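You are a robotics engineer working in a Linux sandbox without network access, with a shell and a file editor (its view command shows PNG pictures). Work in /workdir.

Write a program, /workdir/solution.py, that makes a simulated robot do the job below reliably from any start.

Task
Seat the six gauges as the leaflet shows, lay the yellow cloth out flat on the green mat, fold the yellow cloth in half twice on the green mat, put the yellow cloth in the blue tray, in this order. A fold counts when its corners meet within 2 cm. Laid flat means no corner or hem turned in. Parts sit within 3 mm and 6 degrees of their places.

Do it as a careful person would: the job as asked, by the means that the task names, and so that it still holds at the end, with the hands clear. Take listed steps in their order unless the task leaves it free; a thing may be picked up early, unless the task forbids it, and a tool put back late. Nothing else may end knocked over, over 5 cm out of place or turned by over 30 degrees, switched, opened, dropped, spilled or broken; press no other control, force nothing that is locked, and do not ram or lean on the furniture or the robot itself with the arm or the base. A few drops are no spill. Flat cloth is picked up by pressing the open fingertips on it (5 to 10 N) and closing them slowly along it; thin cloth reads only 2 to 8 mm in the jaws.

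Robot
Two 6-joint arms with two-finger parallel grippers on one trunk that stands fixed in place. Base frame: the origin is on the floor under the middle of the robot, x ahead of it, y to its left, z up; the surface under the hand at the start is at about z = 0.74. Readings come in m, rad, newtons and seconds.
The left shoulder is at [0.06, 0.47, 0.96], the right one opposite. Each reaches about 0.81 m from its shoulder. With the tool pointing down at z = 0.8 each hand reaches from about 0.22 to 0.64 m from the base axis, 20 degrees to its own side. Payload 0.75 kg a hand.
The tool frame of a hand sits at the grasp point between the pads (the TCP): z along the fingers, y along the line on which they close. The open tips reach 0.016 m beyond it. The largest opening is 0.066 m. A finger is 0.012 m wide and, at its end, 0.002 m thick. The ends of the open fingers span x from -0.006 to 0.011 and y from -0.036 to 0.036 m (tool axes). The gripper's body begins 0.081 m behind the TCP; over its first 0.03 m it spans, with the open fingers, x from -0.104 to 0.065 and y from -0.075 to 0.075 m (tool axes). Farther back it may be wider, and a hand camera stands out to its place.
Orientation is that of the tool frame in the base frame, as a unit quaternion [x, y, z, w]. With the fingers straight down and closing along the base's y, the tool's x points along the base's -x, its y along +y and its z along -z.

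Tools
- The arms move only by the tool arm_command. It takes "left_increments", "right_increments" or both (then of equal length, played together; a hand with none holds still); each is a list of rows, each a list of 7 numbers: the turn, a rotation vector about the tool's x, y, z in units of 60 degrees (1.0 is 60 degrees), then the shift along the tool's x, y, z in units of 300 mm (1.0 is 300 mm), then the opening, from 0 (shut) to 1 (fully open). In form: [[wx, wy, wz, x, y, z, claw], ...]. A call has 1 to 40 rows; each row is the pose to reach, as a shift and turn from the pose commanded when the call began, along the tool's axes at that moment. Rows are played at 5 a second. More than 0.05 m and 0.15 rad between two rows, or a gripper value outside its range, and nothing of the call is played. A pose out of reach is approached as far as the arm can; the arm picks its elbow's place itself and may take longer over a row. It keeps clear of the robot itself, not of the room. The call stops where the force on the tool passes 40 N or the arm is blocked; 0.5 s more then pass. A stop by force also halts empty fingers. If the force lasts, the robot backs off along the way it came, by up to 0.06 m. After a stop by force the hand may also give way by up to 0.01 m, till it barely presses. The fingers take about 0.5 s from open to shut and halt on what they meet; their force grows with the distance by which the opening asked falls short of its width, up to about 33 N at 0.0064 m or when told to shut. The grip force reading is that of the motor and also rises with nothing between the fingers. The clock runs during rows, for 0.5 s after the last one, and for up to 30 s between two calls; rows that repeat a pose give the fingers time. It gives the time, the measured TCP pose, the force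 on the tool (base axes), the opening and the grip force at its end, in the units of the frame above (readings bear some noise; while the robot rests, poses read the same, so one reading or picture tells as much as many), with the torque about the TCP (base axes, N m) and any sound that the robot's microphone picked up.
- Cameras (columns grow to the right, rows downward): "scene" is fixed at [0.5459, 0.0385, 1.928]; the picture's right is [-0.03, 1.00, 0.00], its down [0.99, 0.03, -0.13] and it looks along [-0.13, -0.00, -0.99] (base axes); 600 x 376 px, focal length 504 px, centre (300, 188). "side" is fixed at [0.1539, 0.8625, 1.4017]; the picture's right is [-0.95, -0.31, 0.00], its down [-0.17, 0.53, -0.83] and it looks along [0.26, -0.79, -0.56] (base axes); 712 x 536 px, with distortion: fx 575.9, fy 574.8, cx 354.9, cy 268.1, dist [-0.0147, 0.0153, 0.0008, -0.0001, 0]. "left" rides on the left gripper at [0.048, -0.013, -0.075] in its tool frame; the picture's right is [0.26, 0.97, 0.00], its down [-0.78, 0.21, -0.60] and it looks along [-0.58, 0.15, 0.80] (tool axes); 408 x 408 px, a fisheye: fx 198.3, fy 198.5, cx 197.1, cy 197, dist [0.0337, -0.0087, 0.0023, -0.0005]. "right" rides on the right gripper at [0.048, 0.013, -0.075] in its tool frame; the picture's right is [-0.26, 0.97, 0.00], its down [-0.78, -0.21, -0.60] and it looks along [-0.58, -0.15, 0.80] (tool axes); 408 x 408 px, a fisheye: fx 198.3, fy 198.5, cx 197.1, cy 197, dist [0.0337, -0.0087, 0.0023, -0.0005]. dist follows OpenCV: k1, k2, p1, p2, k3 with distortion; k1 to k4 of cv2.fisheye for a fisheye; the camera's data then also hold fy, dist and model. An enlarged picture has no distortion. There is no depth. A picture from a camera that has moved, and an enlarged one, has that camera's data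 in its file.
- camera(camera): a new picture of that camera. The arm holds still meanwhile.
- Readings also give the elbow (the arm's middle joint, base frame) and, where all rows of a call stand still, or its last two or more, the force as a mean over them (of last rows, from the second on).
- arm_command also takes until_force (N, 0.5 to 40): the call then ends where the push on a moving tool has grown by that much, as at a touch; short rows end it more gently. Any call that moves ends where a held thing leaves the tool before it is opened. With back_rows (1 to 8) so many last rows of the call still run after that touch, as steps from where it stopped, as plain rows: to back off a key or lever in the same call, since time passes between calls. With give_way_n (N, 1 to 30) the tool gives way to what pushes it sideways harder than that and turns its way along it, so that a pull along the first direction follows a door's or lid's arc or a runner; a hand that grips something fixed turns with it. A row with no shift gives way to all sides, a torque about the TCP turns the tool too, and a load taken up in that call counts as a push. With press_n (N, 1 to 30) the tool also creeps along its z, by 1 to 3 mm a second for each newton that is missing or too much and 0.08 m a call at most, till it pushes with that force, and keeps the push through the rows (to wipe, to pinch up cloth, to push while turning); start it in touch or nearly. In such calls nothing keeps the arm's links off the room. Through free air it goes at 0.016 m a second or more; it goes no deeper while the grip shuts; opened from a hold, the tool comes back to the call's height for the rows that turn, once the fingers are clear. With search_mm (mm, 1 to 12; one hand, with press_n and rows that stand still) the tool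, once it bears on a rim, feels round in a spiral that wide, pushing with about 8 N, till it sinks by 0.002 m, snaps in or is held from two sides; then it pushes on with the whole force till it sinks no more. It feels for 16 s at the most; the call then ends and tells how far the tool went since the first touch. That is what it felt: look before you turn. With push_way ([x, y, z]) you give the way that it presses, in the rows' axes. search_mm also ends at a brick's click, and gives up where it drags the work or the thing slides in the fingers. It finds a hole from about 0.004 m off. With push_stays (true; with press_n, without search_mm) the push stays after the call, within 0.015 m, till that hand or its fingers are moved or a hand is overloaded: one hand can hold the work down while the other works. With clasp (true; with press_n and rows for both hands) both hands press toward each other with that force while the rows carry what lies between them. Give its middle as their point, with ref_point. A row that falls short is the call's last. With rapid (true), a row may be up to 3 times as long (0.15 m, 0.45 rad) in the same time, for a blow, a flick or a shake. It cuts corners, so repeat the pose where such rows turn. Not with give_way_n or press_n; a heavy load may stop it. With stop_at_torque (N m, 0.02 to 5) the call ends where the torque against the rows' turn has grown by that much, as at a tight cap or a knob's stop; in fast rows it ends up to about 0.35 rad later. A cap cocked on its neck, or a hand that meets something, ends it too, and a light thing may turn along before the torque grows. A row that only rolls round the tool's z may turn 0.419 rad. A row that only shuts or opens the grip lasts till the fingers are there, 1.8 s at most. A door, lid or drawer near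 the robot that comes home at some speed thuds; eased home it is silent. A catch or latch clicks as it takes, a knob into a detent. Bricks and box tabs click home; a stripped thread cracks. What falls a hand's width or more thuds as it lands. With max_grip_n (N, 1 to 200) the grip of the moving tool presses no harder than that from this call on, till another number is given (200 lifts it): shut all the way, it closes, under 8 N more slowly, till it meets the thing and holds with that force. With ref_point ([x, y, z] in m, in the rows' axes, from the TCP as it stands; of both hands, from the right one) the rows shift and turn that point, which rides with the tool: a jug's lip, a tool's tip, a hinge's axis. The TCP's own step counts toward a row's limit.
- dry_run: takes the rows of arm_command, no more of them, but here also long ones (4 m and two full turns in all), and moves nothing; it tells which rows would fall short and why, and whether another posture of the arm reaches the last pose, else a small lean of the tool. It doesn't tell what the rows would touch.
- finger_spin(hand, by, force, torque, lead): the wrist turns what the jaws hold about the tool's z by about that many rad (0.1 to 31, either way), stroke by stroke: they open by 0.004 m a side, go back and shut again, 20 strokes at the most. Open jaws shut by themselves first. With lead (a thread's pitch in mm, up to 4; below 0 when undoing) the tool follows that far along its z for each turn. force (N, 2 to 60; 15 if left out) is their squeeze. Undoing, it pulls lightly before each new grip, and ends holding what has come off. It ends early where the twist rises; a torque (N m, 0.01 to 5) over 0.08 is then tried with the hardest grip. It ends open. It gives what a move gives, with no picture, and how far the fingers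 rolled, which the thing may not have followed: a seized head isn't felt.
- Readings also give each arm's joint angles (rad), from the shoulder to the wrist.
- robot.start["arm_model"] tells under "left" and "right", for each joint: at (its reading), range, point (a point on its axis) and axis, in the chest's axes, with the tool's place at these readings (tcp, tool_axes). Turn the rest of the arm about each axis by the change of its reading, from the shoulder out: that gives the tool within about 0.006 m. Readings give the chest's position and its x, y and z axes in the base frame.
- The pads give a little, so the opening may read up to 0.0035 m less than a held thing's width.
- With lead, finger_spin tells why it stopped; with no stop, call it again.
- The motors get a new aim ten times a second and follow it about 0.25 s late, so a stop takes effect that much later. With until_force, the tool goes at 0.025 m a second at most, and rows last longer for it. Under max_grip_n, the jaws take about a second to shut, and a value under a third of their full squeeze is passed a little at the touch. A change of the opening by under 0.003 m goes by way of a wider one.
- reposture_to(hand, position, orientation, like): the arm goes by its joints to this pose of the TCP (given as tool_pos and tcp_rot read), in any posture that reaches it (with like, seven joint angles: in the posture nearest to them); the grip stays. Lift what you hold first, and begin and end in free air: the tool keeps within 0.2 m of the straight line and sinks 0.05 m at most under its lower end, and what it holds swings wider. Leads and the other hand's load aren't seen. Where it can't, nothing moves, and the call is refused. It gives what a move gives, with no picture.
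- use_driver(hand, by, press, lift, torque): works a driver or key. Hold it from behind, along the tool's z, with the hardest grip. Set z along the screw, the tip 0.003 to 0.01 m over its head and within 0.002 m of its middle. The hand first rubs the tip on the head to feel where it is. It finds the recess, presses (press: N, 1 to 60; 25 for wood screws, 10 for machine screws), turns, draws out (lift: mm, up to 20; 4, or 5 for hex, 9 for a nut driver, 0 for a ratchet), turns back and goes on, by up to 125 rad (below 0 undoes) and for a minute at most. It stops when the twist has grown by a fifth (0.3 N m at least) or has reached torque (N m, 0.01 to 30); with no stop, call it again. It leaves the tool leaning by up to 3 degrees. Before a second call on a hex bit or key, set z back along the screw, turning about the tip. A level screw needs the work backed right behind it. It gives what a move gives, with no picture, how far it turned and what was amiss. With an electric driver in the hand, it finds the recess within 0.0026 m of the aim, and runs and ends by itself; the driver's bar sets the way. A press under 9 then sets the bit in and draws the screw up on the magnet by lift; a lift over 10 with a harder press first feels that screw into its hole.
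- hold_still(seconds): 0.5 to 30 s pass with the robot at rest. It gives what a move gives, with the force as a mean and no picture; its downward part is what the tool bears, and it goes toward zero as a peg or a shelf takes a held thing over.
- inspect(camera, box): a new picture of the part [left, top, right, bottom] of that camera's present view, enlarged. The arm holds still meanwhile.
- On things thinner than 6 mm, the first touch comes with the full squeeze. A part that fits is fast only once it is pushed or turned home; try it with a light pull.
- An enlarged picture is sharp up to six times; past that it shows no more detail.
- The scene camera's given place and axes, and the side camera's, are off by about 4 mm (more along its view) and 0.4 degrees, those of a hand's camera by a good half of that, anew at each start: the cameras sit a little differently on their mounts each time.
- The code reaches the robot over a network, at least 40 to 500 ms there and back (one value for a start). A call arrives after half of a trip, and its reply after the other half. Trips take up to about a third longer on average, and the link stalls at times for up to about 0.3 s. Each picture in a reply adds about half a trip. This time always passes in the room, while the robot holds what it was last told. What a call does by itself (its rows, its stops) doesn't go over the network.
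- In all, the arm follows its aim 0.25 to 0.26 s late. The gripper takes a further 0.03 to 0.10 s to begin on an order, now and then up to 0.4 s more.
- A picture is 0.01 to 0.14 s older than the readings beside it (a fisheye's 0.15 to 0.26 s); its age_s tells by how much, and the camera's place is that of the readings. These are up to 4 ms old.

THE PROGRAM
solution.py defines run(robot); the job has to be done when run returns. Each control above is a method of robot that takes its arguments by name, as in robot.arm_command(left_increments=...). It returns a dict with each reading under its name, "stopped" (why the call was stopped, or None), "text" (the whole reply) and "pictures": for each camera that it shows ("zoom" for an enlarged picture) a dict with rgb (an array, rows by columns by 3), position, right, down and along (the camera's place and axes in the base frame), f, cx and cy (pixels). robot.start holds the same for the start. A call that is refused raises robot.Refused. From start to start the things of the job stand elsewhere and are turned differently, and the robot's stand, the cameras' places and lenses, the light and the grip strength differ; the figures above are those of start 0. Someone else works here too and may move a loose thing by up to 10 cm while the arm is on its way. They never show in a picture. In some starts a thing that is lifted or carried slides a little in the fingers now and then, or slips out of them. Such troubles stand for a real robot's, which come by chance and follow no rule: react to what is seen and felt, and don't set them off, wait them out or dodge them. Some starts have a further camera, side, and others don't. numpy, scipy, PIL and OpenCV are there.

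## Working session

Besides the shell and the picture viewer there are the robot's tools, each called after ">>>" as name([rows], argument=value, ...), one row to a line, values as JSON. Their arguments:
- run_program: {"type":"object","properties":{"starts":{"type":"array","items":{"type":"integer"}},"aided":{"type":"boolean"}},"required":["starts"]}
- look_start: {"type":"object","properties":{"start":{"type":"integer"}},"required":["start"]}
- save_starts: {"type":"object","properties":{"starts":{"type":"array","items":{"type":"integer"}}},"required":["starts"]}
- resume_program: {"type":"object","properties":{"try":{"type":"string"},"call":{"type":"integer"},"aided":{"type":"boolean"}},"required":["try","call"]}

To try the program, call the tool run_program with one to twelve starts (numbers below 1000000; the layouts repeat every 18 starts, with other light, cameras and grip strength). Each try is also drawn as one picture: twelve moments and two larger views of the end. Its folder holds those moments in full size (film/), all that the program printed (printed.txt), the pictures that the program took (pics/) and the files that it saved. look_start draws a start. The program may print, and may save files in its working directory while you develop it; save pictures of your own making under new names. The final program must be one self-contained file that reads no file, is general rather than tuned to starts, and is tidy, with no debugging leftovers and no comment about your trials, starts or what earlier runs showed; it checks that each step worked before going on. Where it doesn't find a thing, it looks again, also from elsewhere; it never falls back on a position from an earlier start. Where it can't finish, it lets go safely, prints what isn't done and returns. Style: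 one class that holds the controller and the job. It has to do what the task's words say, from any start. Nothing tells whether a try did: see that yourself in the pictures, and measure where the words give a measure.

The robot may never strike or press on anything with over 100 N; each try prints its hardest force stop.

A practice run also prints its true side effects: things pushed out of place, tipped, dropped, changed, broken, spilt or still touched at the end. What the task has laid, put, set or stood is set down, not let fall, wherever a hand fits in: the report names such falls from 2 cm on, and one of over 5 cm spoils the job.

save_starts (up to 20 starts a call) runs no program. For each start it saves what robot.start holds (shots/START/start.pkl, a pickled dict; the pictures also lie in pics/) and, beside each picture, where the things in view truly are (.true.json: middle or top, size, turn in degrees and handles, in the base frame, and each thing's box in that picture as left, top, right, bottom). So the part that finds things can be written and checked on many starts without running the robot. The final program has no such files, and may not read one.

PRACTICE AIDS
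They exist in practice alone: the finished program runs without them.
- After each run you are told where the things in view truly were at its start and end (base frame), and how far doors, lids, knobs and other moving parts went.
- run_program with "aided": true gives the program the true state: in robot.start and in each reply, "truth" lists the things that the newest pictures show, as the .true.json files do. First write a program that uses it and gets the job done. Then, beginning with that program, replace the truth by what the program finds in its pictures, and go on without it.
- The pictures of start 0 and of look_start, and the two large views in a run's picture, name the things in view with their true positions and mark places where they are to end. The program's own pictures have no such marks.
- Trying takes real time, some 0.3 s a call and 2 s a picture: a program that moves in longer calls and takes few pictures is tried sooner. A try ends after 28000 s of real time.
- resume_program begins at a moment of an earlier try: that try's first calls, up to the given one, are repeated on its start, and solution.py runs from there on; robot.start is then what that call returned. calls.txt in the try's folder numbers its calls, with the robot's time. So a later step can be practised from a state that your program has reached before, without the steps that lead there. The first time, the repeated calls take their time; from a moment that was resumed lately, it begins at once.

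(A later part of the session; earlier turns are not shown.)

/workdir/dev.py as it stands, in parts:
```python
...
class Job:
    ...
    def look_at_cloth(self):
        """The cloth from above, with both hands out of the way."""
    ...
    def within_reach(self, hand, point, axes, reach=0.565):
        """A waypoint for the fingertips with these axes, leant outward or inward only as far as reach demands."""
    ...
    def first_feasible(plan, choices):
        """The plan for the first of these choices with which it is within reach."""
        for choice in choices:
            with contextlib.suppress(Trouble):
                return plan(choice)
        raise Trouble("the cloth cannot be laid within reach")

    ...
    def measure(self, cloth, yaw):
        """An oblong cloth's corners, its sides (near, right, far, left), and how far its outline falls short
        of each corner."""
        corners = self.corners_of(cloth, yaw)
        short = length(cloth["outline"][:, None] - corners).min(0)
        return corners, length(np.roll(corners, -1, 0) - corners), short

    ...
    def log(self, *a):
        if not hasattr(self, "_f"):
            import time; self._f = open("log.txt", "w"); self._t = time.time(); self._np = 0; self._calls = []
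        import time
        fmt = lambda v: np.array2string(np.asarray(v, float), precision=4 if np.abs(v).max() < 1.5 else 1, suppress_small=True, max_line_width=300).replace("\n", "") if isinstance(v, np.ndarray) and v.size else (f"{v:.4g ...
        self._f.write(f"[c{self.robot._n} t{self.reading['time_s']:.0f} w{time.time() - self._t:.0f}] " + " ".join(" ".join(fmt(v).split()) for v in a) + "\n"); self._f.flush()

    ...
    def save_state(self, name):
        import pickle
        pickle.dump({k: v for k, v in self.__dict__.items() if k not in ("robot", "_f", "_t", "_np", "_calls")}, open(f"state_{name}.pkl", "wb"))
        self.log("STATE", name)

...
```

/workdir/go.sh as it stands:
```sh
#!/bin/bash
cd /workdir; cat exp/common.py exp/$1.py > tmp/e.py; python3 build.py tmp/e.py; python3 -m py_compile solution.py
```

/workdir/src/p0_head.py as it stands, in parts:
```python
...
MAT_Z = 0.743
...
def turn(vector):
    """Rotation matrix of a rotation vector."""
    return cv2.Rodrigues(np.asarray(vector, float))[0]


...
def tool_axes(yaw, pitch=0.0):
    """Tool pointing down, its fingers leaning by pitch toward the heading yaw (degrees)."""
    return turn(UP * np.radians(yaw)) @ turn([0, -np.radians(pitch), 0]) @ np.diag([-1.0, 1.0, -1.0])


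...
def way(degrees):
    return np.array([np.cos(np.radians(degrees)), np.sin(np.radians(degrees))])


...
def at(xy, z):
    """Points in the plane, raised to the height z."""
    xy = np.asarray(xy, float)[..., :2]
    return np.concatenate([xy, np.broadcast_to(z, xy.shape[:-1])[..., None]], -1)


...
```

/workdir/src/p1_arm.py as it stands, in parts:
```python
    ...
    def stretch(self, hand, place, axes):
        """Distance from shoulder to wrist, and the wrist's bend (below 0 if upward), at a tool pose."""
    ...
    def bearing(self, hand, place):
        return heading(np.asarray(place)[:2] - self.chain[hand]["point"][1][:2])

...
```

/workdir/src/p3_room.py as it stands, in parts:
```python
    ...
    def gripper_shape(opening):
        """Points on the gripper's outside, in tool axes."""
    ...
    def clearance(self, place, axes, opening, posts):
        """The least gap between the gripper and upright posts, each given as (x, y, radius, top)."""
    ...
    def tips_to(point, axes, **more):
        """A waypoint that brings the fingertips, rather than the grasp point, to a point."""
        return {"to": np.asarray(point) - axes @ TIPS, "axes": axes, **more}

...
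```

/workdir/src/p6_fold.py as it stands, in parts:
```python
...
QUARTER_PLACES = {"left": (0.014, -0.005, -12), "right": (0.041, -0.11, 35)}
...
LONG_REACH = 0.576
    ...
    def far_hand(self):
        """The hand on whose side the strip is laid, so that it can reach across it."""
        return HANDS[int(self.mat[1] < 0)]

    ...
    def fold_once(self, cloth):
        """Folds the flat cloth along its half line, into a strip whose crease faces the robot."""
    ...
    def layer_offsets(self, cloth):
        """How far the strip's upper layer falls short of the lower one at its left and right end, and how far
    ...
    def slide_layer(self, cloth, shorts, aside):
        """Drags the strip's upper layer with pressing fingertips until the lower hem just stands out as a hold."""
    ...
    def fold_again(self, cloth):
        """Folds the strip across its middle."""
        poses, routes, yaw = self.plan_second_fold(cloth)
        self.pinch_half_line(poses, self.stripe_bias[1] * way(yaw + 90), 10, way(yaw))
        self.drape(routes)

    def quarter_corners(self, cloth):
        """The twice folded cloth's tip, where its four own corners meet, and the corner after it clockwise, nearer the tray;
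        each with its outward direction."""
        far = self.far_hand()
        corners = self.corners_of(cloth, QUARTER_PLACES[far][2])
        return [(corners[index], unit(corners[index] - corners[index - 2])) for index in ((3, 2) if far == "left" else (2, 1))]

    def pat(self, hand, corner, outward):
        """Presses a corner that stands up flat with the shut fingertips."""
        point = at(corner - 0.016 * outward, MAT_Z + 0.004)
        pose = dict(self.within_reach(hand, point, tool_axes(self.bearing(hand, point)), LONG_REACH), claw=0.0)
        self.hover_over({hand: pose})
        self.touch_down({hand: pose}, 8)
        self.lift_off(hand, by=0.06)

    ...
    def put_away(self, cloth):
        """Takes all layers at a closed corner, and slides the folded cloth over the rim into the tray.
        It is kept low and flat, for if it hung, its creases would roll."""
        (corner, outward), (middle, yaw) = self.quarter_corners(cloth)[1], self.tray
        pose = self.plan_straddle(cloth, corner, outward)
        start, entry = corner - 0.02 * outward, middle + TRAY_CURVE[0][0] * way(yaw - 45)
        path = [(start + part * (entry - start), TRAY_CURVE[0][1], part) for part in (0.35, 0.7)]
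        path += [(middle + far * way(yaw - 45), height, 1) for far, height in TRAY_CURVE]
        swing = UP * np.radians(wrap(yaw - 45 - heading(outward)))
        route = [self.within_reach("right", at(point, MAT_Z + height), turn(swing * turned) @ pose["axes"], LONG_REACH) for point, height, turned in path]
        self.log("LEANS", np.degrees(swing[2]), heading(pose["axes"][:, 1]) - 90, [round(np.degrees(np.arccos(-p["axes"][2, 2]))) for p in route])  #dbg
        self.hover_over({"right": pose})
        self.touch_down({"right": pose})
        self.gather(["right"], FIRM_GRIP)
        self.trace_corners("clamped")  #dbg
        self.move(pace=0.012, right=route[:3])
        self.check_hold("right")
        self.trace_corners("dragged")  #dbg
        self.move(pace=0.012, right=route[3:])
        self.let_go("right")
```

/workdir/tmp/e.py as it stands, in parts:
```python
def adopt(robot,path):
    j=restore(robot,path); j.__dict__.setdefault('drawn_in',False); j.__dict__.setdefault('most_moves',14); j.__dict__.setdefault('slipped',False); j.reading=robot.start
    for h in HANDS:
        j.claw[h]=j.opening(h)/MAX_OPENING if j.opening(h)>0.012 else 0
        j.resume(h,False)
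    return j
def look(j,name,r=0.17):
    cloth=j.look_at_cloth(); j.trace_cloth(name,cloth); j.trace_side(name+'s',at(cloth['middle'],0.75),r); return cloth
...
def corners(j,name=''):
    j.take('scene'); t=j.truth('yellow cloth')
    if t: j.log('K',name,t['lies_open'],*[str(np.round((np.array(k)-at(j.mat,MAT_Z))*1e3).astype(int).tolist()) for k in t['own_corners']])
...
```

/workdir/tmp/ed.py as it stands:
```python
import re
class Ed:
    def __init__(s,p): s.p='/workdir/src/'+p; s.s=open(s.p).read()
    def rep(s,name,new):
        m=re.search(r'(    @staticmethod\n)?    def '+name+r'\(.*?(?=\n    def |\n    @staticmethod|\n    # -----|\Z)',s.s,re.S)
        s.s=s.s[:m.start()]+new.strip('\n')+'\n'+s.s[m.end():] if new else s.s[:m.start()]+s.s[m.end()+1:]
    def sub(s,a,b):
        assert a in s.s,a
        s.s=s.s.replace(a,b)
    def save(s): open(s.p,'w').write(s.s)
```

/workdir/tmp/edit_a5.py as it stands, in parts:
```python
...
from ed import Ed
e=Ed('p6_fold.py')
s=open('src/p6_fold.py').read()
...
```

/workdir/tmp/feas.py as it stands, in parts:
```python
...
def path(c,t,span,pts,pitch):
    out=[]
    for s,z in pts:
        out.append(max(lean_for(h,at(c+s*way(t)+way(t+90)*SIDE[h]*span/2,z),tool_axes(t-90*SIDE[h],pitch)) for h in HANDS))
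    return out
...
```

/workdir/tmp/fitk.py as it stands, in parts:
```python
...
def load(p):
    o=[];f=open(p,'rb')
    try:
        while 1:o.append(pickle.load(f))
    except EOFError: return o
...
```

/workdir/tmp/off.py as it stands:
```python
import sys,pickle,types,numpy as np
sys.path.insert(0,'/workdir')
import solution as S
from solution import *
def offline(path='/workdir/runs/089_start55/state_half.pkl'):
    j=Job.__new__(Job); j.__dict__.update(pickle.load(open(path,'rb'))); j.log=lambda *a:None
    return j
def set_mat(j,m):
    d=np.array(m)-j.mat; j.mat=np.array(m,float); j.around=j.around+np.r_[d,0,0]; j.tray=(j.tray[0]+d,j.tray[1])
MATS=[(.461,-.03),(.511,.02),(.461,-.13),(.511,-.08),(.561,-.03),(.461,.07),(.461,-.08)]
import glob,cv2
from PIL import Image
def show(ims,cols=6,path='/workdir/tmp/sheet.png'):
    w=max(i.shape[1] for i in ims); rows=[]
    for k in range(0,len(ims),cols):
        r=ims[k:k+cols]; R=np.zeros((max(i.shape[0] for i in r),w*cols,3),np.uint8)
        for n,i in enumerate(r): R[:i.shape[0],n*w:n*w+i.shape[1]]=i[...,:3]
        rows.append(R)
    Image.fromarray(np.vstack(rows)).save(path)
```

```bash
cd /workdir && cat src/p5_cloth.py && python3 tmp/k5.py
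```

```text
#BEGIN CONSTANTS
CLOTH_SIDE = 0.30
PINCH_OPENING = 0.05
GATHERED = 0.0038
LIGHT_GRIP = 2.5
FIRM_GRIP = 5
HEM_HOLD = 0.26
HELD_CLOTH = 0.0009
HANG_Z = 1.07
WIDEST_HOLD = 0.262
DRAG_CURVE = ((0.04, 1, 0), (0.3, 0.88, 0.1), (0.55, 0.72, 0.25), (0.76, 0.48, 0.45), (0.9, 0.24, 0.65), (0.98, 0.08, 0.85), (1, 0, 1))
DRAW_IN_CURVE = ((0.04, 0.275), (0.3, 0.238), (0.55, 0.177), (0.75, 0.104), (0.9, 0.05), (1, 0.03), (1.005, 0.019), (1.01, 0.008))
TRAY_TOP = 0.77
TRAY_SIDE = 0.208
CORNER_WEIGHTS = [1.23, -0.45, -0.52, 0.09, -0.1, -0.94, -0.73, -0.28]
Hold = namedtuple("Hold", "middle yaw span axes")
#END CONSTANTS
    # ---------------------------------------------------------------- seeing the cloth

    def find_tray(self, picture):
        """Finds the blue tray, and lists all that stands around the mat as upright posts."""
        points = self.plane(self.mat + [-0.16, -0.62], (200, 220), TRAY_TOP, 0.002)
        red, yellow, light = self.tints(self.mosaic([picture], points))
        labels, count = ndimage.label(cv2.morphologyEx(((yellow < -0.25) & (red < -0.15)).astype(np.uint8), cv2.MORPH_OPEN, disc(1)))
        boxes = [cv2.minAreaRect(points[labels == label][:, :2].astype(np.float32)) for label in range(1, count + 1)]
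        boxes = [box for box in boxes if np.abs(np.array(box[1]) - TRAY_SIDE).max() < 0.025]
        if not boxes:
            raise Trouble("the blue tray is not in view")
        self.tray = np.array(boxes[0][0]), wrap(boxes[0][2], 90)
        rim = [self.tray[0] + TRAY_SIDE * (way(angle) / 2 + slide * way(angle + 90))
               for angle in self.tray[1] + np.arange(0, 360, 90) for slide in np.linspace(-0.5, 0.5, 20)]
        self.around = np.vstack([self.posts(), [(*point, 0.003, TRAY_TOP) for point in rim]])
        self.log("tray", *self.tray, boxes[0][1])  #dbg

    def cloth_mask(self, image, points):
        red, yellow, light = self.tints(image)
        sure = (yellow > 0.6) & (red > -0.08) & (red < 0.45) & (light > 3.3)
        likely = sure | (self.on_mat(points, 0.006) & (red > -0.1) & (yellow > 0.2))
        sure = largest_blob(cv2.morphologyEx(sure.astype(np.uint8), cv2.MORPH_OPEN, disc(2)))
        labels = ndimage.label(cv2.morphologyEx(likely.astype(np.uint8), cv2.MORPH_OPEN, disc(1)))[0]
        return ndimage.binary_fill_holes(np.isin(labels, labels[sure]) & (labels > 0))

    def look_at_cloth(self):
        """The cloth from above, with both hands out of the way."""
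        self.park(*HANDS)
        frame = self.take("scene")
        with contextlib.suppress(Trouble):
            self.find_tray(frame)
        points = self.plane(MAP_ORIGIN, np.array(MAP_SHAPE) // 3, MAT_Z, 3 * MAP_STEP)
        near = np.abs(points[..., :2] - self.mat - [-0.02, -0.15]) < [0.235, 0.5]
        mask = self.cloth_mask(self.mosaic([frame], points) * near.all(-1, keepdims=True), points)
        if mask.sum() * (3 * MAP_STEP) ** 2 < 0.004:
            raise Trouble("the yellow cloth is not in view")
        low, high = points[mask][:, :2].min(0) - 0.03, points[mask][:, :2].max(0) + 0.03
        points = self.plane(low, ((high - low) / MAP_STEP).astype(int), MAT_Z + 0.002)
        image = self.mosaic([frame] + self.take_tiles(low + 0.02, high - 0.02), points)
        cloth = {"image": image, "origin": low, "mask": self.cloth_mask(image, points)}
        cloth["outline"] = low + MAP_STEP * self.smooth_outline(cloth["mask"])
        cloth["middle"] = points[cloth["mask"]][:, :2].mean(0)
        cloth["area"] = cloth["mask"].sum() * MAP_STEP ** 2
        self.dump("cloth", cloth=cloth, truth=self.truth("yellow cloth"), mat=self.mat)  #dbg
        return cloth

    @staticmethod
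    def smooth_outline(mask):
        """A mask's outline in cells, anticlockwise and evenly spaced."""
        outline = ndimage.gaussian_filter1d(outline_of(mask), 1.0, axis=0, mode="wrap")
        if (outline[:, 0] * np.roll(outline[:, 1], -1) - outline[:, 1] * np.roll(outline[:, 0], -1)).sum() < 0:
            outline = outline[::-1]
        outline = np.vstack([outline, outline[:1]])
        run = np.r_[0, np.cumsum(length(np.diff(outline, axis=0)))]
        return np.stack([np.interp(np.arange(0, run[-1] - 0.5), run, column) for column in outline.T], 1)

    def find_tips(self, cloth):
        """The points of the cloth's outline, each with the odds that it is one of the cloth's own corners."""
        outline = self.smooth_outline(cloth["mask"])
        red, _, light = self.tints(cloth["image"], 1.0)
        inside = cv2.erode(cloth["mask"].astype(np.uint8), disc(6)) > 0
        stripes = np.clip(red - np.median(red[cloth["mask"]]) - 0.03, 0, 0.05) / 0.05
        creases = length(np.stack(np.gradient(blur(light, 1.0)), -1))

        def bend(reach):
            ahead, behind = np.roll(outline, -reach, 0) - outline, outline - np.roll(outline, reach, 0)
            return np.degrees(np.arctan2(behind[:, 0] * ahead[:, 1] - behind[:, 1] * ahead[:, 0], (ahead * behind).sum(1)))

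        bends = {reach: bend(reach) for reach in (5, 12, 25, 45)}
        peak = bends[5] + bends[12] + bends[25]
        cells = np.moveaxis(np.indices(inside.shape), 0, -1)
        tips = []
        for index in np.flatnonzero((peak == ndimage.maximum_filter1d(peak, 41, mode="wrap")) & (peak > 70)):
            tip = outline[index]
            sides = [outline[(index + sign * np.arange(4, 41)) % len(outline)] - tip for sign in (1, -1)]
            ways = [unit(side[20] - side[0]) for side in sides]
            inward = heading(ways[0]) + (heading(ways[1]) - heading(ways[0])) % 360 / 2
            along = (cells - tip) @ np.array([way(inward - 45), way(inward + 45)]).T
            cell = inside & (along.max(-1) < 58) & (along.min(-1) > -10)
            near = cell & (along.max(-1) < 40)
            crooked = sum(np.std(side @ [-straight[1], straight[0]]) for side, straight in zip(sides, ways))
            features = [min(bends[5][index], 75) / 30, abs(bends[12][index] - 88) / 30, max(0, 85 - bends[25][index]) / 30,
                        max(0, bends[25][index] - 95) / 30, np.log(crooked + 0.5),
                        np.sqrt(stripes[cell].mean()) * 5 if cell.any() else 1,
                        np.log(creases[near].mean() * 100 + 0.3) if near.any() else 1, 1.0]
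            tips.append({"at": cloth["origin"] + MAP_STEP * tip, "index": index, "inward": inward, "sharp": bends[25][index] > 60,
                         "features": features,  #dbg
                         "odds": 1 / (1 + np.exp(-np.dot(features, CORNER_WEIGHTS)))})
        return tips

    @staticmethod
    def corners_of(cloth, yaw):
        """Where the straight sides of an oblong cloth meet, seen along about this heading:
        near left, near right, far right, far left."""
        outline = cloth["outline"]
        yaw += wrap(cv2.minAreaRect((outline / MAP_STEP).astype(np.float32))[2] - yaw, 90)
        ends = [np.argmax(outline @ way(yaw + angle)) for angle in (45, 135, 225, 315, 45)]
        lines = []
        for first, last in zip(ends, ends[1:]):
            side = np.roll(outline, -first, 0)[:max(4, (last - first) % len(outline))]
            side = side[len(side) // 10:len(side) - len(side) // 10]
            dx, dy, x, y = cv2.fitLine(side.astype(np.float32), cv2.DIST_L1, 0, 1e-4, 1e-3).ravel()
            lines.append(np.cross([x, y, 1], [x + dx, y + dy, 1]))
        corners = np.cross(lines, np.roll(lines, -1, 0))
        return corners[:, :2] / (corners[:, 2:] + 1e-9)

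    def glance(self, hand, picture, point, reach=0.045):
        """The cloth around a point as a hand's camera shows it, placed where the arm reckons its hand to be."""
        points = self.plane(point[:2] - reach, (int(2 * reach / MAP_STEP),) * 2, point[2])
        image = self.mosaic([dict(picture, **self.camera_pose(hand, *self.pose(hand)))], points)
        view = {"image": image, "origin": point[:2] - reach, "mask": self.cloth_mask(image, points)}
        self.trace_mask("g" + hand[0], image, view["mask"])  #dbg
        return view

    # ---------------------------------------------------------------- handling the cloth

    def plan_pinch(self, hand, point, across, inward, least_pitch=14):
        """The best way to pinch at a point, closing along about the heading across: cost and pose.
        The heading inward leads farther onto the cloth."""
        bearing, plans = self.bearing(hand, point), []
        for yaw in bearing + np.arange(-100, 101, 5):
            plans.append((abs(wrap(yaw + 90 - across, 180)) + 0.03 * abs(yaw - bearing), yaw))
        best = np.inf, None
        for cost, yaw in sorted(plans):
            for pitch in range(least_pitch, 45, 3):
                total = cost + 0.3 * pitch + max(0, pitch - 35)
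                if total >= best[0]:
                    break
                pose = self.tips_to(at(point, self.ground(point)), tool_axes(yaw, pitch),
                                    claw=PINCH_OPENING / MAX_OPENING, inward=0.005 * way(inward))
                distance, bend = self.stretch(hand, pose["to"], pose["axes"])
                if (0.26 < distance < 0.565 and 0.4 < bend < 2
                        and self.clearance(pose["to"], pose["axes"], PINCH_OPENING, self.around) > 0.006):
                    best = total, pose
        return best

    def hover_over(self, poses):
        """Brings the fingertips of one or both hands to just above their poses. Returns each hand's picture from there."""
        self.move(**{hand: [dict(pose, to=at(pose["to"], 0.9)), {"by": UP * (pose["to"][2] - 0.865)}] for hand, pose in poses.items()})
        pictures = {hand: self.locate(hand) for hand in poses}
        for hand in poses:
            self.trim(hand)
        return pictures

    def press(self, force, **routes):
        """Moves hands while they press downward."""
        down = unit(sum(-UP @ self.goal[hand][1] for hand in routes))
        self.move(pace=0.005, rest=0, options={"press_n": force, "push_way": down.tolist()}, **routes)

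    def touch_down(self, poses, force=6.5):
        """Presses hovering fingertips on the cloth."""
        self.move(pace=0.012, **{hand: {"to": pose["to"] + UP * 0.005} for hand, pose in poses.items()})
        self.press(force, **{hand: {"rows": 5} for hand in poses})

    def jaws(self, hands, opening, force=200, rows=1):
        """Brings the jaws to an opening; cloth that shifts between them may stop a call on the way."""
        for _ in range(4):
            with contextlib.suppress(Trouble):
                self.move(rest=2, options={"max_grip_n": force}, **{hand: {"claw": opening / MAX_OPENING, "rows": rows} for hand in hands})
                return
            rows = 2
        self.claw.update({hand: opening / MAX_OPENING for hand in hands})

    def lift_off(self, *hands, by=0.025):
        """Raises hands that have pressed on the bench, and takes up the height that the pressing has left them at."""
        with contextlib.suppress(Trouble):
            self.move(pace=0.012, **{hand: {"by": UP * by} for hand in hands})
        for hand in hands:
            self.aim[hand] = self.aim[hand][0] + UP * (self.pose(hand)[0] - self.goal[hand][0]), self.aim[hand][1]

    def gather(self, hands, force):
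        """Closes pressing fingertips along the cloth and lifts it a little. It is held lightly, because
        a hard squeeze leaves kinks."""
        self.trace_tips("pre", hands)  #dbg
        self.jaws(hands, GATHERED, rows=6)
        self.jaws(hands, 0, force)
        self.lift_off(*hands)
        self.log("PINCH", *[f"{h[0]}{self.opening(h) * 1e3:.1f}mm/{self.reading[h + '_finger_force']:.0f}N" for h in hands])  #dbg
        self.trace_tips("pin", hands)  #dbg

    def pinch(self, poses, force, attempts=3):
        """Picks the cloth up with one or both hands. A hand that gets nothing tries again farther in."""
        for attempt in range(attempts):
            if attempt:
                self.move(rest=0, options={"max_grip_n": 200}, **{hand: {"by": UP * 0.03} for hand in poses})
                poses = {hand: dict(pose, to=pose["to"] + at(pose["inward"], 0)) for hand, pose in poses.items()}
            self.hover_over(poses)
            self.touch_down(poses)
            self.gather(poses, force)
            poses = {hand: pose for hand, pose in poses.items() if self.opening(hand) < HELD_CLOTH}
            if not poses:
                return
        self.check_hold(*poses)

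    def check_hold(self, *hands):
        for hand in hands:
            if self.opening(hand) < HELD_CLOTH:
                raise Trouble(f"the {hand} hand does not hold the cloth")

    def within_reach(self, hand, point, axes, reach=0.565):
        """A waypoint for the fingertips with these axes, leant outward or inward only as far as reach demands."""
        across = at(way(self.bearing(hand, point) - 90), 0)
        for lean in sorted(range(-30, 91), key=abs):
            pose = self.tips_to(point, turn(across * np.radians(lean)) @ axes)
            distance, bend = self.stretch(hand, pose["to"], pose["axes"])
            if distance < reach and 0.38 < bend < 2.0:
                if point[2] > 0.86 or (self.clearance(pose["to"], pose["axes"], 0.03, self.around) > 0.005 and (
                        pose["to"] + self.gripper_shape(0.0) @ pose["axes"].T)[:, 2].min() > min(0.755, point[2] - 0.01)):
                    return pose
                break
        raise Trouble(f"the {hand} hand cannot reach {np.round(point, 2)}")

    @staticmethod
    def hold_of(poses, splay=14, tilt=0):
        """How two hands will hold the cloth after these pinches: wrists splayed apart, fingers tilted outward."""
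        left, right = (poses[hand]["to"] + poses[hand]["axes"] @ TIPS for hand in HANDS)
        yaw = wrap(heading(left - right) - 90)
        rolls = {hand: np.clip(wrap(heading(poses[hand]["axes"][:, 1]) - 90 - yaw + 45 * SIDE[hand]), -85, 85) - 45 * SIDE[hand]
                 for hand in HANDS}
        axes = {hand: turn([0, -np.radians(tilt), 0]) @ turn([-np.radians(splay) * SIDE[hand], 0, 0]) @ tool_axes(rolls[hand])
                for hand in HANDS}
        return Hold((left + right)[:2] / 2, yaw, length((left - right)[:2]) - 0.005, axes)

    def abreast(self, hold, path, gap=0.022):
        """Routes for both hands with the cloth between them; a path lists their middle, height and heading."""
        routes = {hand: [self.within_reach(hand, at(middle + way(yaw + 90) * SIDE[hand] * hold.span / 2, z),
                                           turn(UP * np.radians(yaw)) @ hold.axes[hand]) for middle, z, yaw in path]
                  for hand in HANDS}
        if min(self.hand_gap([(pose["to"], pose["axes"]) for pose in pair]) for pair in zip(*routes.values())) < gap:
            raise Trouble("the hands would come too close")
        return routes

    @staticmethod
    def hang_path(hold, middle, yaw, z):
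        """A path that peels the held cloth off the bench and turns it as it comes free."""
        return [(hold.middle + part * (middle - hold.middle), height, hold.yaw + turned * (yaw - hold.yaw))
< truncated lines 254-276 >
...      self.move(rest=2, **{hand: {"claw": claw, "by": axes[hand][:, 1] * axes[hand][2, 1] * claw * 0.045, "rows": 3} for hand in hands})
            self.move(pace=0.014, rest=0, **{hand: [{"by": -0.017 * axes[hand][:, 2]}, {"by": UP * 0.055}] for hand in hands})
            self.jaws(hands, 0)
            hands = [hand for hand in hands if self.opening(hand) > HELD_CLOTH]
            if not hands:
                return
            self.log("HOOKED", hands)  #dbg
            self.move(pace=0.02, **{hand: {"by": -UP * 0.06} for hand in hands})

    def trail(self, hand):
        """Lets the cloth hang from one hand, then draws it out across the mat toward that hand's side."""
        side, route, now = SIDE[hand], [], self.tips(hand)
        roll = np.clip(wrap(heading(self.goal[hand][1][:, 1]) - 90 - self.bearing(hand, now)), -70, 70)
        path = [at(now, max(now[2], 0.95)), at(now, 1.17)] + [
            at(self.mat + [-0.06, y * side], z) for y, z in ((-0.14, 1.17), (-0.13, 1.08), (-0.03, 0.94), (0.08, 0.81), (0.15 - 0.02 * side, 0.765))]
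        for point in path:
            bearing = self.bearing(hand, point)
            route.append(self.first_feasible(lambda back: self.within_reach(hand, point - at(back * way(bearing), 0), tool_axes(bearing + roll)),
                                             np.arange(0, 0.3, 0.01)))
        self.move(rest=3, **{hand: route[:3]})
        self.move(pace=0.03, **{hand: route[3:]})
        self.let_go(hand)

    def recover_cloth(self):
        """After trouble, lays whatever the hands still hold on the bench, and frees them."""
        holding = [hand for hand in HANDS if self.claw[hand] == 0 and self.opening(hand) > HELD_CLOTH]
        if not holding or max(self.tips(hand)[2] for hand in holding) < 0.83:
            self.let_go(*[hand for hand in HANDS if self.tips(hand)[2] < 0.83] or HANDS)
            return
        other = HANDS[holding[-1] == "left"]
        self.move(**{other: {"claw": 1.0}})
        self.move(**{other: {"by": at(-0.05 * way(self.bearing(other, self.tips(other))), 0.04)}})
        self.park(other)
        self.trail(holding[-1])

    # ---------------------------------------------------------------- laying the cloth flat

    def find_grips(self, cloth):
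        """Places to take hold of. The fingers close along the cloth's outline, and keep far enough
        from its points to leave no kink in a corner."""
        outline, grips = cloth["outline"], []
        spots = [(tip, side * 38) for tip in cloth["tips"] for side in (1, -1)]
        spots += [({"at": outline[index], "index": index, "sharp": False, "odds": 0.0}, 0) for index in range(0, len(outline) - 10, 25)
                  if all(abs(wrap(index - tip["index"], len(outline))) > 50 for tip in cloth["tips"])]
        for spot, slide in spots:
            behind, middle, ahead = outline[(spot["index"] + slide + np.array([-25, 0, 25])) % len(outline)]
            along = heading(ahead - behind)
            point = middle + 0.012 * way(along + 90)
            fingers = (point + np.outer([-0.5, 0.5], PINCH_OPENING * way(along)) - cloth["origin"]) / MAP_STEP
            off = 2 - ndimage.map_coordinates(cloth["mask"].astype(float), fingers.T, order=0).sum()
            kinks = sum(tip["odds"] for tip in cloth["tips"] if length(tip["at"] - point) < 0.03)
            tried = sum(length(point - place) < 0.02 for place in self.tried)
            grips.append(dict(spot, point=point, along=along, worth=spot["odds"] + 0.2 * spot["sharp"] - 0.3 * off - kinks - 0.5 * tried))
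        return grips

    def plan_grip(self, hand, grip):
        return self.plan_pinch(hand, grip["point"], grip["along"], grip["along"] + 90)

    def lane(self, x):
        """A point on the line along which the cloth is laid, this far beyond the mat's middle."""
        return np.array([self.mat[0] + x, np.clip(0, self.mat[1] - 0.012, self.mat[1])])

    def plan_spread(self, hold, span):
        """Paths to hang the cloth from both hands and to lay it on the mat, moving outward."""
        def plan(far):
            start = self.lane(max(-0.2, far - 0.31, 0.28 - self.mat[0]))
            paths = (self.hang_path(hold, self.lane(-0.12), 0, HANG_Z),
                     [(start, HANG_Z, 0)] + self.drag_path(start, self.lane(far), 0, 0.25, MAT_Z + 0.035))
            self.abreast(hold._replace(span=span), paths[0][-1:] + paths[1])
            self.abreast(hold, paths[0])
            return paths

        return self.first_feasible(plan, np.arange(0.14, 0.05, -0.015))

    def choose_pair(self, cloth, grips):
        """The best two grips for opening the cloth further with both hands: their pinches, or None."""
        pairs = []
        for left, right in itertools.permutations(grips, 2):
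            span, yaw = length(left["point"] - right["point"]), wrap(heading(left["point"] - right["point"]) - 90)
            if 0.13 < span < 0.31 and abs(yaw) < 100 and max(left["odds"], right["odds"]) > 0:
                detour = abs(wrap(left["index"] - right["index"], len(cloth["outline"]))) * MAP_STEP / (length(left["at"] - right["at"]) + 1e-3) - 1
                worth = left["worth"] + right["worth"] + max(left["odds"], right["odds"]) / 2 + 2 * min(1.0, span / WIDEST_HOLD)
                pairs.append((worth - min(1.5, 8 * detour) - abs(yaw) / 300 - left["at"][0] - right["at"][0], left, right))
        best = -np.inf, None, None
        for worth, left, right in sorted(pairs, key=lambda pair: -pair[0])[:60]:
            if worth < best[0]:
                break
            (cost, pose), (other_cost, other) = self.plan_grip("left", left), self.plan_grip("right", right)
            worth -= (cost + other_cost) / 150
            if worth > best[0] and self.hand_gap([(one["to"], one["axes"]) for one in (pose, other)]) > 0.025:
                with contextlib.suppress(Trouble):
                    self.plan_spread(self.hold_of({"left": pose, "right": other}), WIDEST_HOLD)
                    best = worth, {"left": pose, "right": other}, (left, right)
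        return best[1:]

    def tauten(self, hold):
        """Parts the hands low over the bench until the cloth between them is about taut, which shows as a growing lag.
        Returns the new hold."""
        def lag():
            left, right = (place + axes @ TIPS for place, axes in map(self.pose, HANDS))
            return hold.span - length(left - right)

        place, lags = [(hold.middle, MAT_Z + 0.06, hold.yaw)], []
        while hold.span < WIDEST_HOLD - 0.005:
            wider = hold._replace(span=min(WIDEST_HOLD, hold.span + 0.009 * bool(lags)))
            try:
                routes = self.abreast(wider, place)
            except Trouble:
                break
            hold = wider
            self.move(pace=0.02, **routes)
            lags.append(lag())
            if lags[-1] > max(0.006, min(lags[-3:]) + 0.005):
                self.log("TAUT", hold.span, np.array(lags[-6:]) * 1e3)  #dbg
                return hold._replace(span=hold.span - lags[-1] - 0.006)
        self.log("WIDE", hold.span, np.array(lags[-6:]) * 1e3)  #dbg
        return hold

    def spread(self, poses):
        """Hangs the cloth from two pinches and lays it outward, which leaves its free hem nearest to the robot."""
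        hold = self.hold_of(poses)
        hang, lay = self.plan_spread(hold, max(hold.span, WIDEST_HOLD))
        self.log("SPREAD span", hold.span, "yaw", hold.yaw, "to", lay[-1][0][0] - self.mat[0])  #dbg
        self.pinch(poses, FIRM_GRIP)
        may_tauten, self.slipped = not self.slipped, True
        if may_tauten:
            hold = self.tauten(hold)
        self.check_hold(*HANDS)
        self.move(pace=0.035, rest=4, **self.abreast(hold, hang))
        self.check_hold(*HANDS)
        self.slipped = False
        self.move(pace=0.025, **self.abreast(hold, lay))
        self.let_go(*HANDS)

    def free_hem(self, cloth):
        """The left and right corner of a whole, straight hem that faces the robot, or None."""
        outline, hems = cloth["outline"], []
        for left, right in itertools.permutations([tip for tip in cloth["tips"] if tip["odds"] > 0.25], 2):
            span, yaw = length(left["at"] - right["at"]), wrap(heading(left["at"] - right["at"]) - 90)
            run = (right["index"] - left["index"]) % len(outline) * MAP_STEP
            skew = max(abs(wrap(left["inward"] - yaw + 45)), abs(wrap(right["inward"] - yaw - 45)))
            if 0.27 < span < 0.315 and run < 0.32 and abs(yaw) < 45 and skew < 25:
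                hems.append((left["odds"] + right["odds"], left["at"], right["at"]))
        self.log("HEMS", *[(round(h[0], 2), round(length(h[1] - h[2]), 3)) for h in hems])  #dbg
        return max(hems, key=lambda hem: hem[0])[1:] if hems else None

    def plan_draw_in(self, corners):
        """Shallow pinches at both corners of a hem, and routes to hang the cloth from them and to lay it toward the robot.
        The hem stays a little slack and the fingers point along the trailing cloth, or it would be creased."""
        yaw = wrap(heading(corners[0] - corners[1]) - 90)
        poses = {hand: self.plan_pinch(hand, corner - 0.001 * way(yaw) - 0.014 * SIDE[hand] * way(yaw + 90), yaw, yaw)[1]
                 for hand, corner in zip(HANDS, corners)}
        if not all(poses.values()):
            raise Trouble("the cloth's corners are out of reach")
        hold = self.hold_of(poses, 8, 40)._replace(span=HEM_HOLD)

        def plan(far):
            start, end = self.lane(far), self.lane(max(-0.145, far - 0.305, 0.325 - self.mat[0]))
            lay = [(start + gone * (end - start), MAT_Z + height, 0) for gone, height in DRAW_IN_CURVE]
            return poses, self.abreast(hold, self.hang_path(hold, start, 0, HANG_Z)), self.abreast(hold, lay)

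        return self.first_feasible(plan, np.arange(0.17, 0.08, -0.015))

    def draw_in(self, poses, hang, lay):
        self.log("DRAW IN")  #dbg
        self.pinch(poses, LIGHT_GRIP)
        self.move(pace=0.035, rest=3, **hang)
        self.check_hold(*HANDS)
        self.move(pace=0.02, **lay)
        self.let_go(*HANDS)

    def fetch(self, grips):
        """Draws the cloth out across the mat with one hand."""
        plans = [(*self.plan_grip(hand, grip), hand, grip) for grip in grips for hand in HANDS
                 if abs(grip["point"][1] - 0.47 * SIDE[hand]) < 0.65]
        plans = [plan for plan in plans if plan[1]]
        if not plans:
            raise Trouble("the yellow cloth is out of reach")
        _, pose, hand, grip = min(plans, key=lambda plan: plan[0] / 150 - plan[3]["worth"])
        self.log("FETCH", hand, grip["odds"])  #dbg
        self.tried.append(grip["point"])
        self.pinch({hand: pose}, FIRM_GRIP)
        self.trail(hand)

    def measure(self, cloth, yaw):
        """An oblong cloth's corners, its sides (near, right, far, left), and how far its outline falls short
        of each corner."""
        corners = self.corners_of(cloth, yaw)
        short = length(cloth["outline"][:, None] - corners).min(0)
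        return corners, length(np.roll(corners, -1, 0) - corners), short

    def lies_flat(self, cloth, slack):
        """Whether the cloth lies on the mat at its full size, with no corner or hem turned in; slack widens the limits."""
        corners, sides, short = self.measure(cloth, 0)
        self.log("FLAT?", cloth["area"] / 0.09, sides * 1e3, short * 1e3)  #dbg
        return (cloth["area"] > (0.955 - 2 * slack) * CLOTH_SIDE ** 2 and np.abs(sides - CLOTH_SIDE).max() < 0.018 + slack
                and short.max() < 0.012 + slack / 2 and self.on_mat(corners, -slack).all()
                and abs(wrap(heading(corners[0] - corners[1]) - 90)) < 20)

    def open_further(self, cloth, stuck):
        """One move that opens the cloth: by a free hem if there is one, else by two grips, else by one."""
        corners = self.free_hem(cloth)
        if corners and not self.drawn_in:
            self.drawn_in = True
            self.draw_in(*self.plan_draw_in(corners))
            return
        self.drawn_in = False
        grips = self.find_grips(cloth)
        poses, pair = (None, None) if stuck else self.choose_pair(cloth, grips)
        if poses:
            self.log("PAIR", *[grip["odds"] for grip in pair]); self.trace_pair(pair)  #dbg
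            self.tried += [grip["point"] for grip in pair]
            self.spread(poses)
        else:
            self.fetch(grips)
        self.tried.clear()

    def lay_flat(self):
        """Opens the cloth move by move until it lies flat. Returns the view of it."""
        shares = []
        for _ in range(self.most_moves):
            try:
                cloth = self.look_at_cloth()
                self.trace_cloth(f"n{self.robot._n}", cloth)  #dbg
                if self.lies_flat(cloth, min(0.02, 0.003 * sum(share > 0.9 for share in shares))):
                    return cloth
                shares.append(cloth["area"] / CLOTH_SIDE ** 2)
                stuck = len(shares) > 3 and shares[-1] < 0.55 and np.ptp(shares[-3:]) < 0.05
                if stuck:
                    shares.append(0)
                self.open_further(dict(cloth, tips=self.find_tips(cloth)), stuck)
            except Trouble as trouble:
                print("Trying again:", trouble)
                self.log("TROUBLE", trouble)  #dbg
                self.recover_cloth()
        raise Trouble("the cloth could not be laid flat")
(0.461, -0.03) [[43, 41, 39, 39, 39, 37, 37, 37], [19, 20, 26, 30, 23, 18, 18, 18]] [[0.2, 1.8, 0.8], [1.1, 2.2, 0.4]] on mat 46 [0, 0, 22] [55, -100, [0, 0, 0, 0, 0, 5]] [0.9, 2.5, 0.0]
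(0.511, 0.02) [[19, 24, 32, 38, 32, 19, 15, 15], [45, 43, 39, 39, 38, 32, 28, 22]] [[1.1, 2.6, 0.5], [-1.1, 1.9, 0.9]] on mat 8 [0, 0, 22] [12, -57, [0, 0, 0, 0, 14, 20]] [1.0, 1.8, 0.0]
(0.461, -0.13) [[43, 40, 38, 37, 37, 36, 36, 36], [19, 18, 25, 30, 23, 18, 18, 18]] [[-0.0, 1.7, 0.8], [1.1, 2.2, 0.4]] on mat 25 [0, 0, 22] [55, -100, [0, 0, 0, 0, 0, 6]] [0.7, 2.5, 0.0]
(0.511, -0.08) [[43, 41, 39, 39, 39, 37, 37, 37], [19, 20, 27, 32, 25, 18, 18, 18]] [[0.1, 1.8, 0.8], [1.0, 2.2, 0.4]] on mat 5 [0, 0, 22] [55, -100, [0, 0, 0, 0, 11, 18]] [0.8, 2.5, 0.0]
(0.561, -0.03) [[49, 45, 39, 39, 39, 37, 37, 37], [23, 29, 38, 43, 34, 18, 18, 18]] [[-0.1, 1.7, 0.8], [1.0, 2.0, 0.4]] on mat 5 [0, 0, 22] the right hand cannot reach [ 0.75 -0.43  0.75]
(0.461, 0.07) [[19, 22, 30, 37, 32, 18, 15, 15], [43, 41, 39, 39, 37, 32, 27, 22]] [[1.1, 2.6, 0.4], [-1.1, 1.8, 0.9]] on mat 9 [0, 0, 22] [12, -57, [0, 0, 0, 0, 4, 9]] [1.1, 1.8, 0.0]
(0.461, -0.08) [[43, 41, 39, 39, 39, 37, 37, 37], [19, 19, 25, 30, 23, 18, 18, 18]] [[0.2, 1.8, 0.8], [1.1, 2.2, 0.4]] on mat 46 [0, 0, 22] [55, -100, [0, 0, 0, 0, 0, 5]] [0.8, 2.5, 0.0]
(0.511, -0.03) [[43, 43, 39, 39, 39, 37, 37, 37], [19, 20, 28, 32, 25, 18, 18, 18]] [[0.1, 1.8, 0.8], [1.0, 2.2, 0.4]] on mat 5 [0, 0, 22] [55, -100, [0, 0, 0, 0, 12, 19]] [0.9, 2.5, 0.0]
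```

```bash
cd /workdir && cat > tmp/k6.py <<'EOF'
import sys; sys.path.insert(0,'/workdir/tmp')
from k3 import *
j=offline('/workdir/runs/115_start55/state_half0.pkl'); set_mat(j,(.561,-.03))
print(j.tray)
mid,yaw=j.tray
for ay in (-45,-35,-25):
  for back in (0,0.01,0.02):
    p=at(mid+0.09*way(yaw-45)-[back,0],MAT_Z+0.008)
    across = at(way(j.bearing('right', p) - 90), 0)
    for ln in range(0,91):
        pose=j.tips_to(p,turn(across*np.radians(ln))@tool_axes(ay,22*0))
        d,b=j.stretch('right',pose['to'],pose['axes'])
        if d<LONG_REACH: break
    print(ay,back,ln,round(d,3),round(b,2),round(j.clearance(pose['to'],pose['axes'],0.03,j.around),4),round((pose["to"] + j.gripper_shape(0.0) @ pose["axes"].T)[:, 2].min(),4))
EOF
python3 tmp/k6.py; grep -n "def gripper_shape" -A28 src/p3_room.py; grep -n "def tool_axes" -A8 src/p0_head.py; grep -n "def stretch" -A14 src/p1_arm.py
```

```text
(array([ 0.68699991, -0.36400003]), 0.0)
-45 0 33 0.576 0.63 0.003 0.7473
-45 0.01 30 0.575 0.69 0.0034 0.7476
-45 0.02 27 0.575 0.75 0.0047 0.7479
-35 0 34 0.573 0.6 0.0041 0.7469
-35 0.01 30 0.576 0.69 0.0048 0.7473
-35 0.02 27 0.575 0.75 0.0052 0.7477
-25 0 34 0.573 0.6 0.0058 0.7468
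-25 0.01 30 0.576 0.69 0.007 0.7472
-25 0.02 27 0.576 0.75 0.0074 0.7476
4:    def gripper_shape(opening):
5-        """Points on the gripper's outside, in tool axes."""
6-        def block(x, y, z, counts):
7-            return list(itertools.product(*(np.linspace(*span, count) for span, count in zip((x, y, z), counts))))
8-
9-        points = (block((-0.035, 0.035), (-0.075, 0.075), (-0.072, -0.105), (5, 9, 2))
10-                  + block((0.03, 0.062), (-0.025, 0.025), (-0.066, -0.09), (3, 4, 2))
11-                  + block((-0.11, -0.03), (-0.025, 0.025), (-0.095, -0.14), (5, 3, 2))
12-                  + block((-0.035, 0.035), (-0.035, 0.035), (-0.12, -0.22), (3, 3, 4)))
13-        for z in np.linspace(TIP_LENGTH, -0.065, 9):
14-            flare = min(1.0, (TIP_LENGTH - z) / 0.061)
15-            for side in (-1, 1):
16-                points += block((-0.005 - 0.018 * flare, 0.009 + 0.018 * flare),
17-                                (side * opening / 2, side * (opening / 2 + 0.003 + 0.027 * flare)), (z, z), (4, 3, 1))
18-        return np.array(points)
19-
20-    def clearance(self, place, axes, opening, posts):
21-        """The least gap between the gripper and upright posts, each given as (x, y, radius, top)."""
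22-        points, posts = place + self.gripper_shape(opening) @ axes.T, np.reshape(posts, (-1, 4))
23-        posts = posts[length(posts[:, :2] - place[:2]) < 0.25]
24-        points = points[points[:, 2] < posts[:, 3].max(initial=0) + 0.03]
25-        beside = length(points[:, None, :2] - posts[:, :2]) - posts[:, 2]
26-        above = points[:, 2:] - posts[:, 3]
27-        return np.where((beside > 0) & (above > 0), np.hypot(beside, above), np.maximum(beside, above)).min(initial=0.03)
28-
29-    def hand_gap(self, poses):
30-        """The least gap between the two grippers at these poses."""
31-        one, other = (place + self.gripper_shape(0.05)[::2] @ axes.T for place, axes in poses)
32-        return length(one[:, None] - other).min()
50:def tool_axes(yaw, pitch=0.0):
51-    """Tool pointing down, its fingers leaning by pitch toward the heading yaw (degrees)."""
52-    return turn(UP * np.radians(yaw)) @ turn([0, -np.radians(pitch), 0]) @ np.diag([-1.0, 1.0, -1.0])
53-
54-
55-def unit(vector):
56-    vector = np.asarray(vector, float)
57-    return vector / (np.linalg.norm(vector, axis=-1, keepdims=True) + 1e-12)
58-
97:    def stretch(self, hand, place, axes):
98-        """Distance from shoulder to wrist, and the wrist's bend (below 0 if upward), at a tool pose."""
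99-        wrist = place - WRIST_LENGTH * axes[:, 2] - self.chain[hand]["point"][1]
100-        distance = length(wrist)
101-        slope = np.arcsin(wrist[2] / distance) - np.arccos(min(1.0, distance / 0.606))
102-        forearm = np.r_[np.cos(slope) * unit(wrist[:2]), np.sin(slope)]
103-        under = np.r_[np.sin(slope) * unit(wrist[:2]), -np.cos(slope)]
104-        return distance, np.copysign(np.arccos(np.clip(forearm @ axes[:, 2], -1, 1)), under @ axes[:, 2])
105-
106-    def bearing(self, hand, place):
107-        return heading(np.asarray(place)[:2] - self.chain[hand]["point"][1][:2])
108-
109-    def least_pitch(self, hand, place, yaw, limit=0.555, most=80):
110-        """The smallest lean with which a place is in easy reach, or None."""
111-        for pitch in range(most + 1):
```

```bash
cd /workdir && cat > tmp/edit1.py <<'EOF'
import sys; sys.path.insert(0,'tmp')
from ed import Ed
e=Ed('p6_fold.py')
e.sub('''        route = [self.within_reach("right", at(point, MAT_Z + height), turn(swing * turned) @ pose["axes"], LONG_REACH) for point, height, turned in path]
''','''        route = [self.first_feasible(lambda give: self.within_reach("right", at(point, MAT_Z + height) + [-give, 0, give / 3],
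                                                                    turn(swing * turned) @ pose["axes"], LONG_REACH), np.arange(0, 0.022, 0.003))
                 for point, height, turned in path]
''')
e.save()
EOF
python3 tmp/edit1.py; python3 tmp/k5.py | cut -c1-14,120-
cat > exp/e59.py <<'EOF'
def run(robot):
    import json
    v=json.load(open('/workdir/tmp/variant.json'))
    j=adopt(robot,'/workdir/runs/'+v['state']); j.pics=True
    if v['stage']<1:
        j.fold_once(j.look_at_cloth())
    if v['stage']<2:
        for k in range(3):
            c=look(j,'h',0.17); corners(j,'half'); j.log(*j.measure(c,0)[1:]); j.save_state('half%d'%k)
            s,a=j.layer_offsets(c)
            if 0.0055<s.mean()<0.012 and np.ptp(s)<0.008 and abs(a)<0.007 or k==2: break
            j.slide_layer(c,s,a)
        j.fold_again(c)
        c=look(j,'q',0.12); corners(j,'quarter'); j.log(c['area']/0.09,*j.measure(c,QUARTER_PLACES[j.far_hand()][2])[1:]); j.save_state('q0')
        j.pat(j.far_hand(),*j.quarter_corners(c)[0])
    c=look(j,'p',0.12); corners(j,'patted'); j.save_state('quarter')
    j.put_away(c)
    c=look(j,'t',0.12); corners(j,'tray'); j.log(c['area']/0.09,*j.measure(c,0)[1:]); j.save_state('tray')
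EOF
echo '{"state":"088_start57/state_n209.pkl","stage":0}' > tmp/variant.json; ./go.sh e59
```

```text
(0.461, -0.03)on mat 46 [0, 0, 22] [55, -100, [0, 0, 0, 0, 0, 5]] [0.9, 2.5, 0.0]
(0.511, 0.02) on mat 8 [0, 0, 22] [12, -57, [0, 0, 0, 0, 14, 20]] [1.0, 1.8, 0.0]
(0.461, -0.13) on mat 25 [0, 0, 22] [55, -100, [0, 0, 0, 0, 0, 6]] [0.7, 2.5, 0.0]
(0.511, -0.08)on mat 5 [0, 0, 22] [55, -100, [0, 0, 0, 0, 11, 18]] [0.8, 2.5, 0.0]
(0.561, -0.03) on mat 5 [0, 0, 22] the right hand cannot reach [ 0.75 -0.43  0.75]
(0.461, 0.07) on mat 9 [0, 0, 22] [12, -57, [0, 0, 0, 0, 4, 9]] [1.1, 1.8, 0.0]
(0.461, -0.08)on mat 46 [0, 0, 22] [55, -100, [0, 0, 0, 0, 0, 5]] [0.8, 2.5, 0.0]
(0.511, -0.03)on mat 5 [0, 0, 22] [55, -100, [0, 0, 0, 0, 12, 19]] [0.9, 2.5, 0.0]
```

>>> resume_program(try="088_start57", call=367, aided=true)

```text
start 57: the program ran to its end; ended at 817 s after 114 calls; force stops 0; side effects: none; picture: runs/133_start57/film.png
truly, at the start (base frame, m): green plug gauge middle [0.359, 0.158, 0.778], turned 139.0 degrees; orange plug gauge middle [0.404, 0.239, 0.778], turned 56.0 degrees; blue plug gauge middle [0.359, 0.373, 0.778], turned 77.0 degrees; black plug gauge middle [0.493, 0.293, 0.778], turned -75.0 degrees; small ring gauge middle [0.341, 0.297, 0.748], turned 77.0 degrees; large ring gauge middle [0.483, 0.192, 0.75], turned -92.0 degrees; yellow cloth middle [0.414, -0.431, 0.757], its own corners [[0.323, -0.428, 0.741], [0.391, -0.515, 0.742], [0.428, -0.516, 0.77], [0.453, -0.298, 0.742]], 28% lying open; green mat top [0.511, -0.08, 0.743], turned 90.0 degrees; cloth tray top [0.636, -0.415, 0.744], turned -90.0 degrees; gauge stand middle [0.586, 0.255, 0.762], turned -90.0 degrees
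truly, at the end (base frame, m): green plug gauge middle [0.618, 0.33, 0.792], turned -148.0 degrees; orange plug gauge middle [0.618, 0.282, 0.792], turned 114.0 degrees; blue plug gauge middle [0.618, 0.232, 0.792], turned 153.0 degrees; black plug gauge middle [0.619, 0.18, 0.792], turned -9.0 degrees; small ring gauge middle [0.563, 0.302, 0.778], turned 92.0 degrees; large ring gauge middle [0.563, 0.21, 0.78], turned -82.0 degrees; yellow cloth middle [0.625, -0.405, 0.751], its own corners [[0.702, -0.334, 0.752], [0.698, -0.343, 0.745], [0.684, -0.345, 0.745], [0.692, -0.338, 0.757]], 25% lying open; green mat top [0.511, -0.08, 0.743], turned 90.0 degrees; cloth tray top [0.636, -0.415, 0.744], turned -90.0 degrees
```

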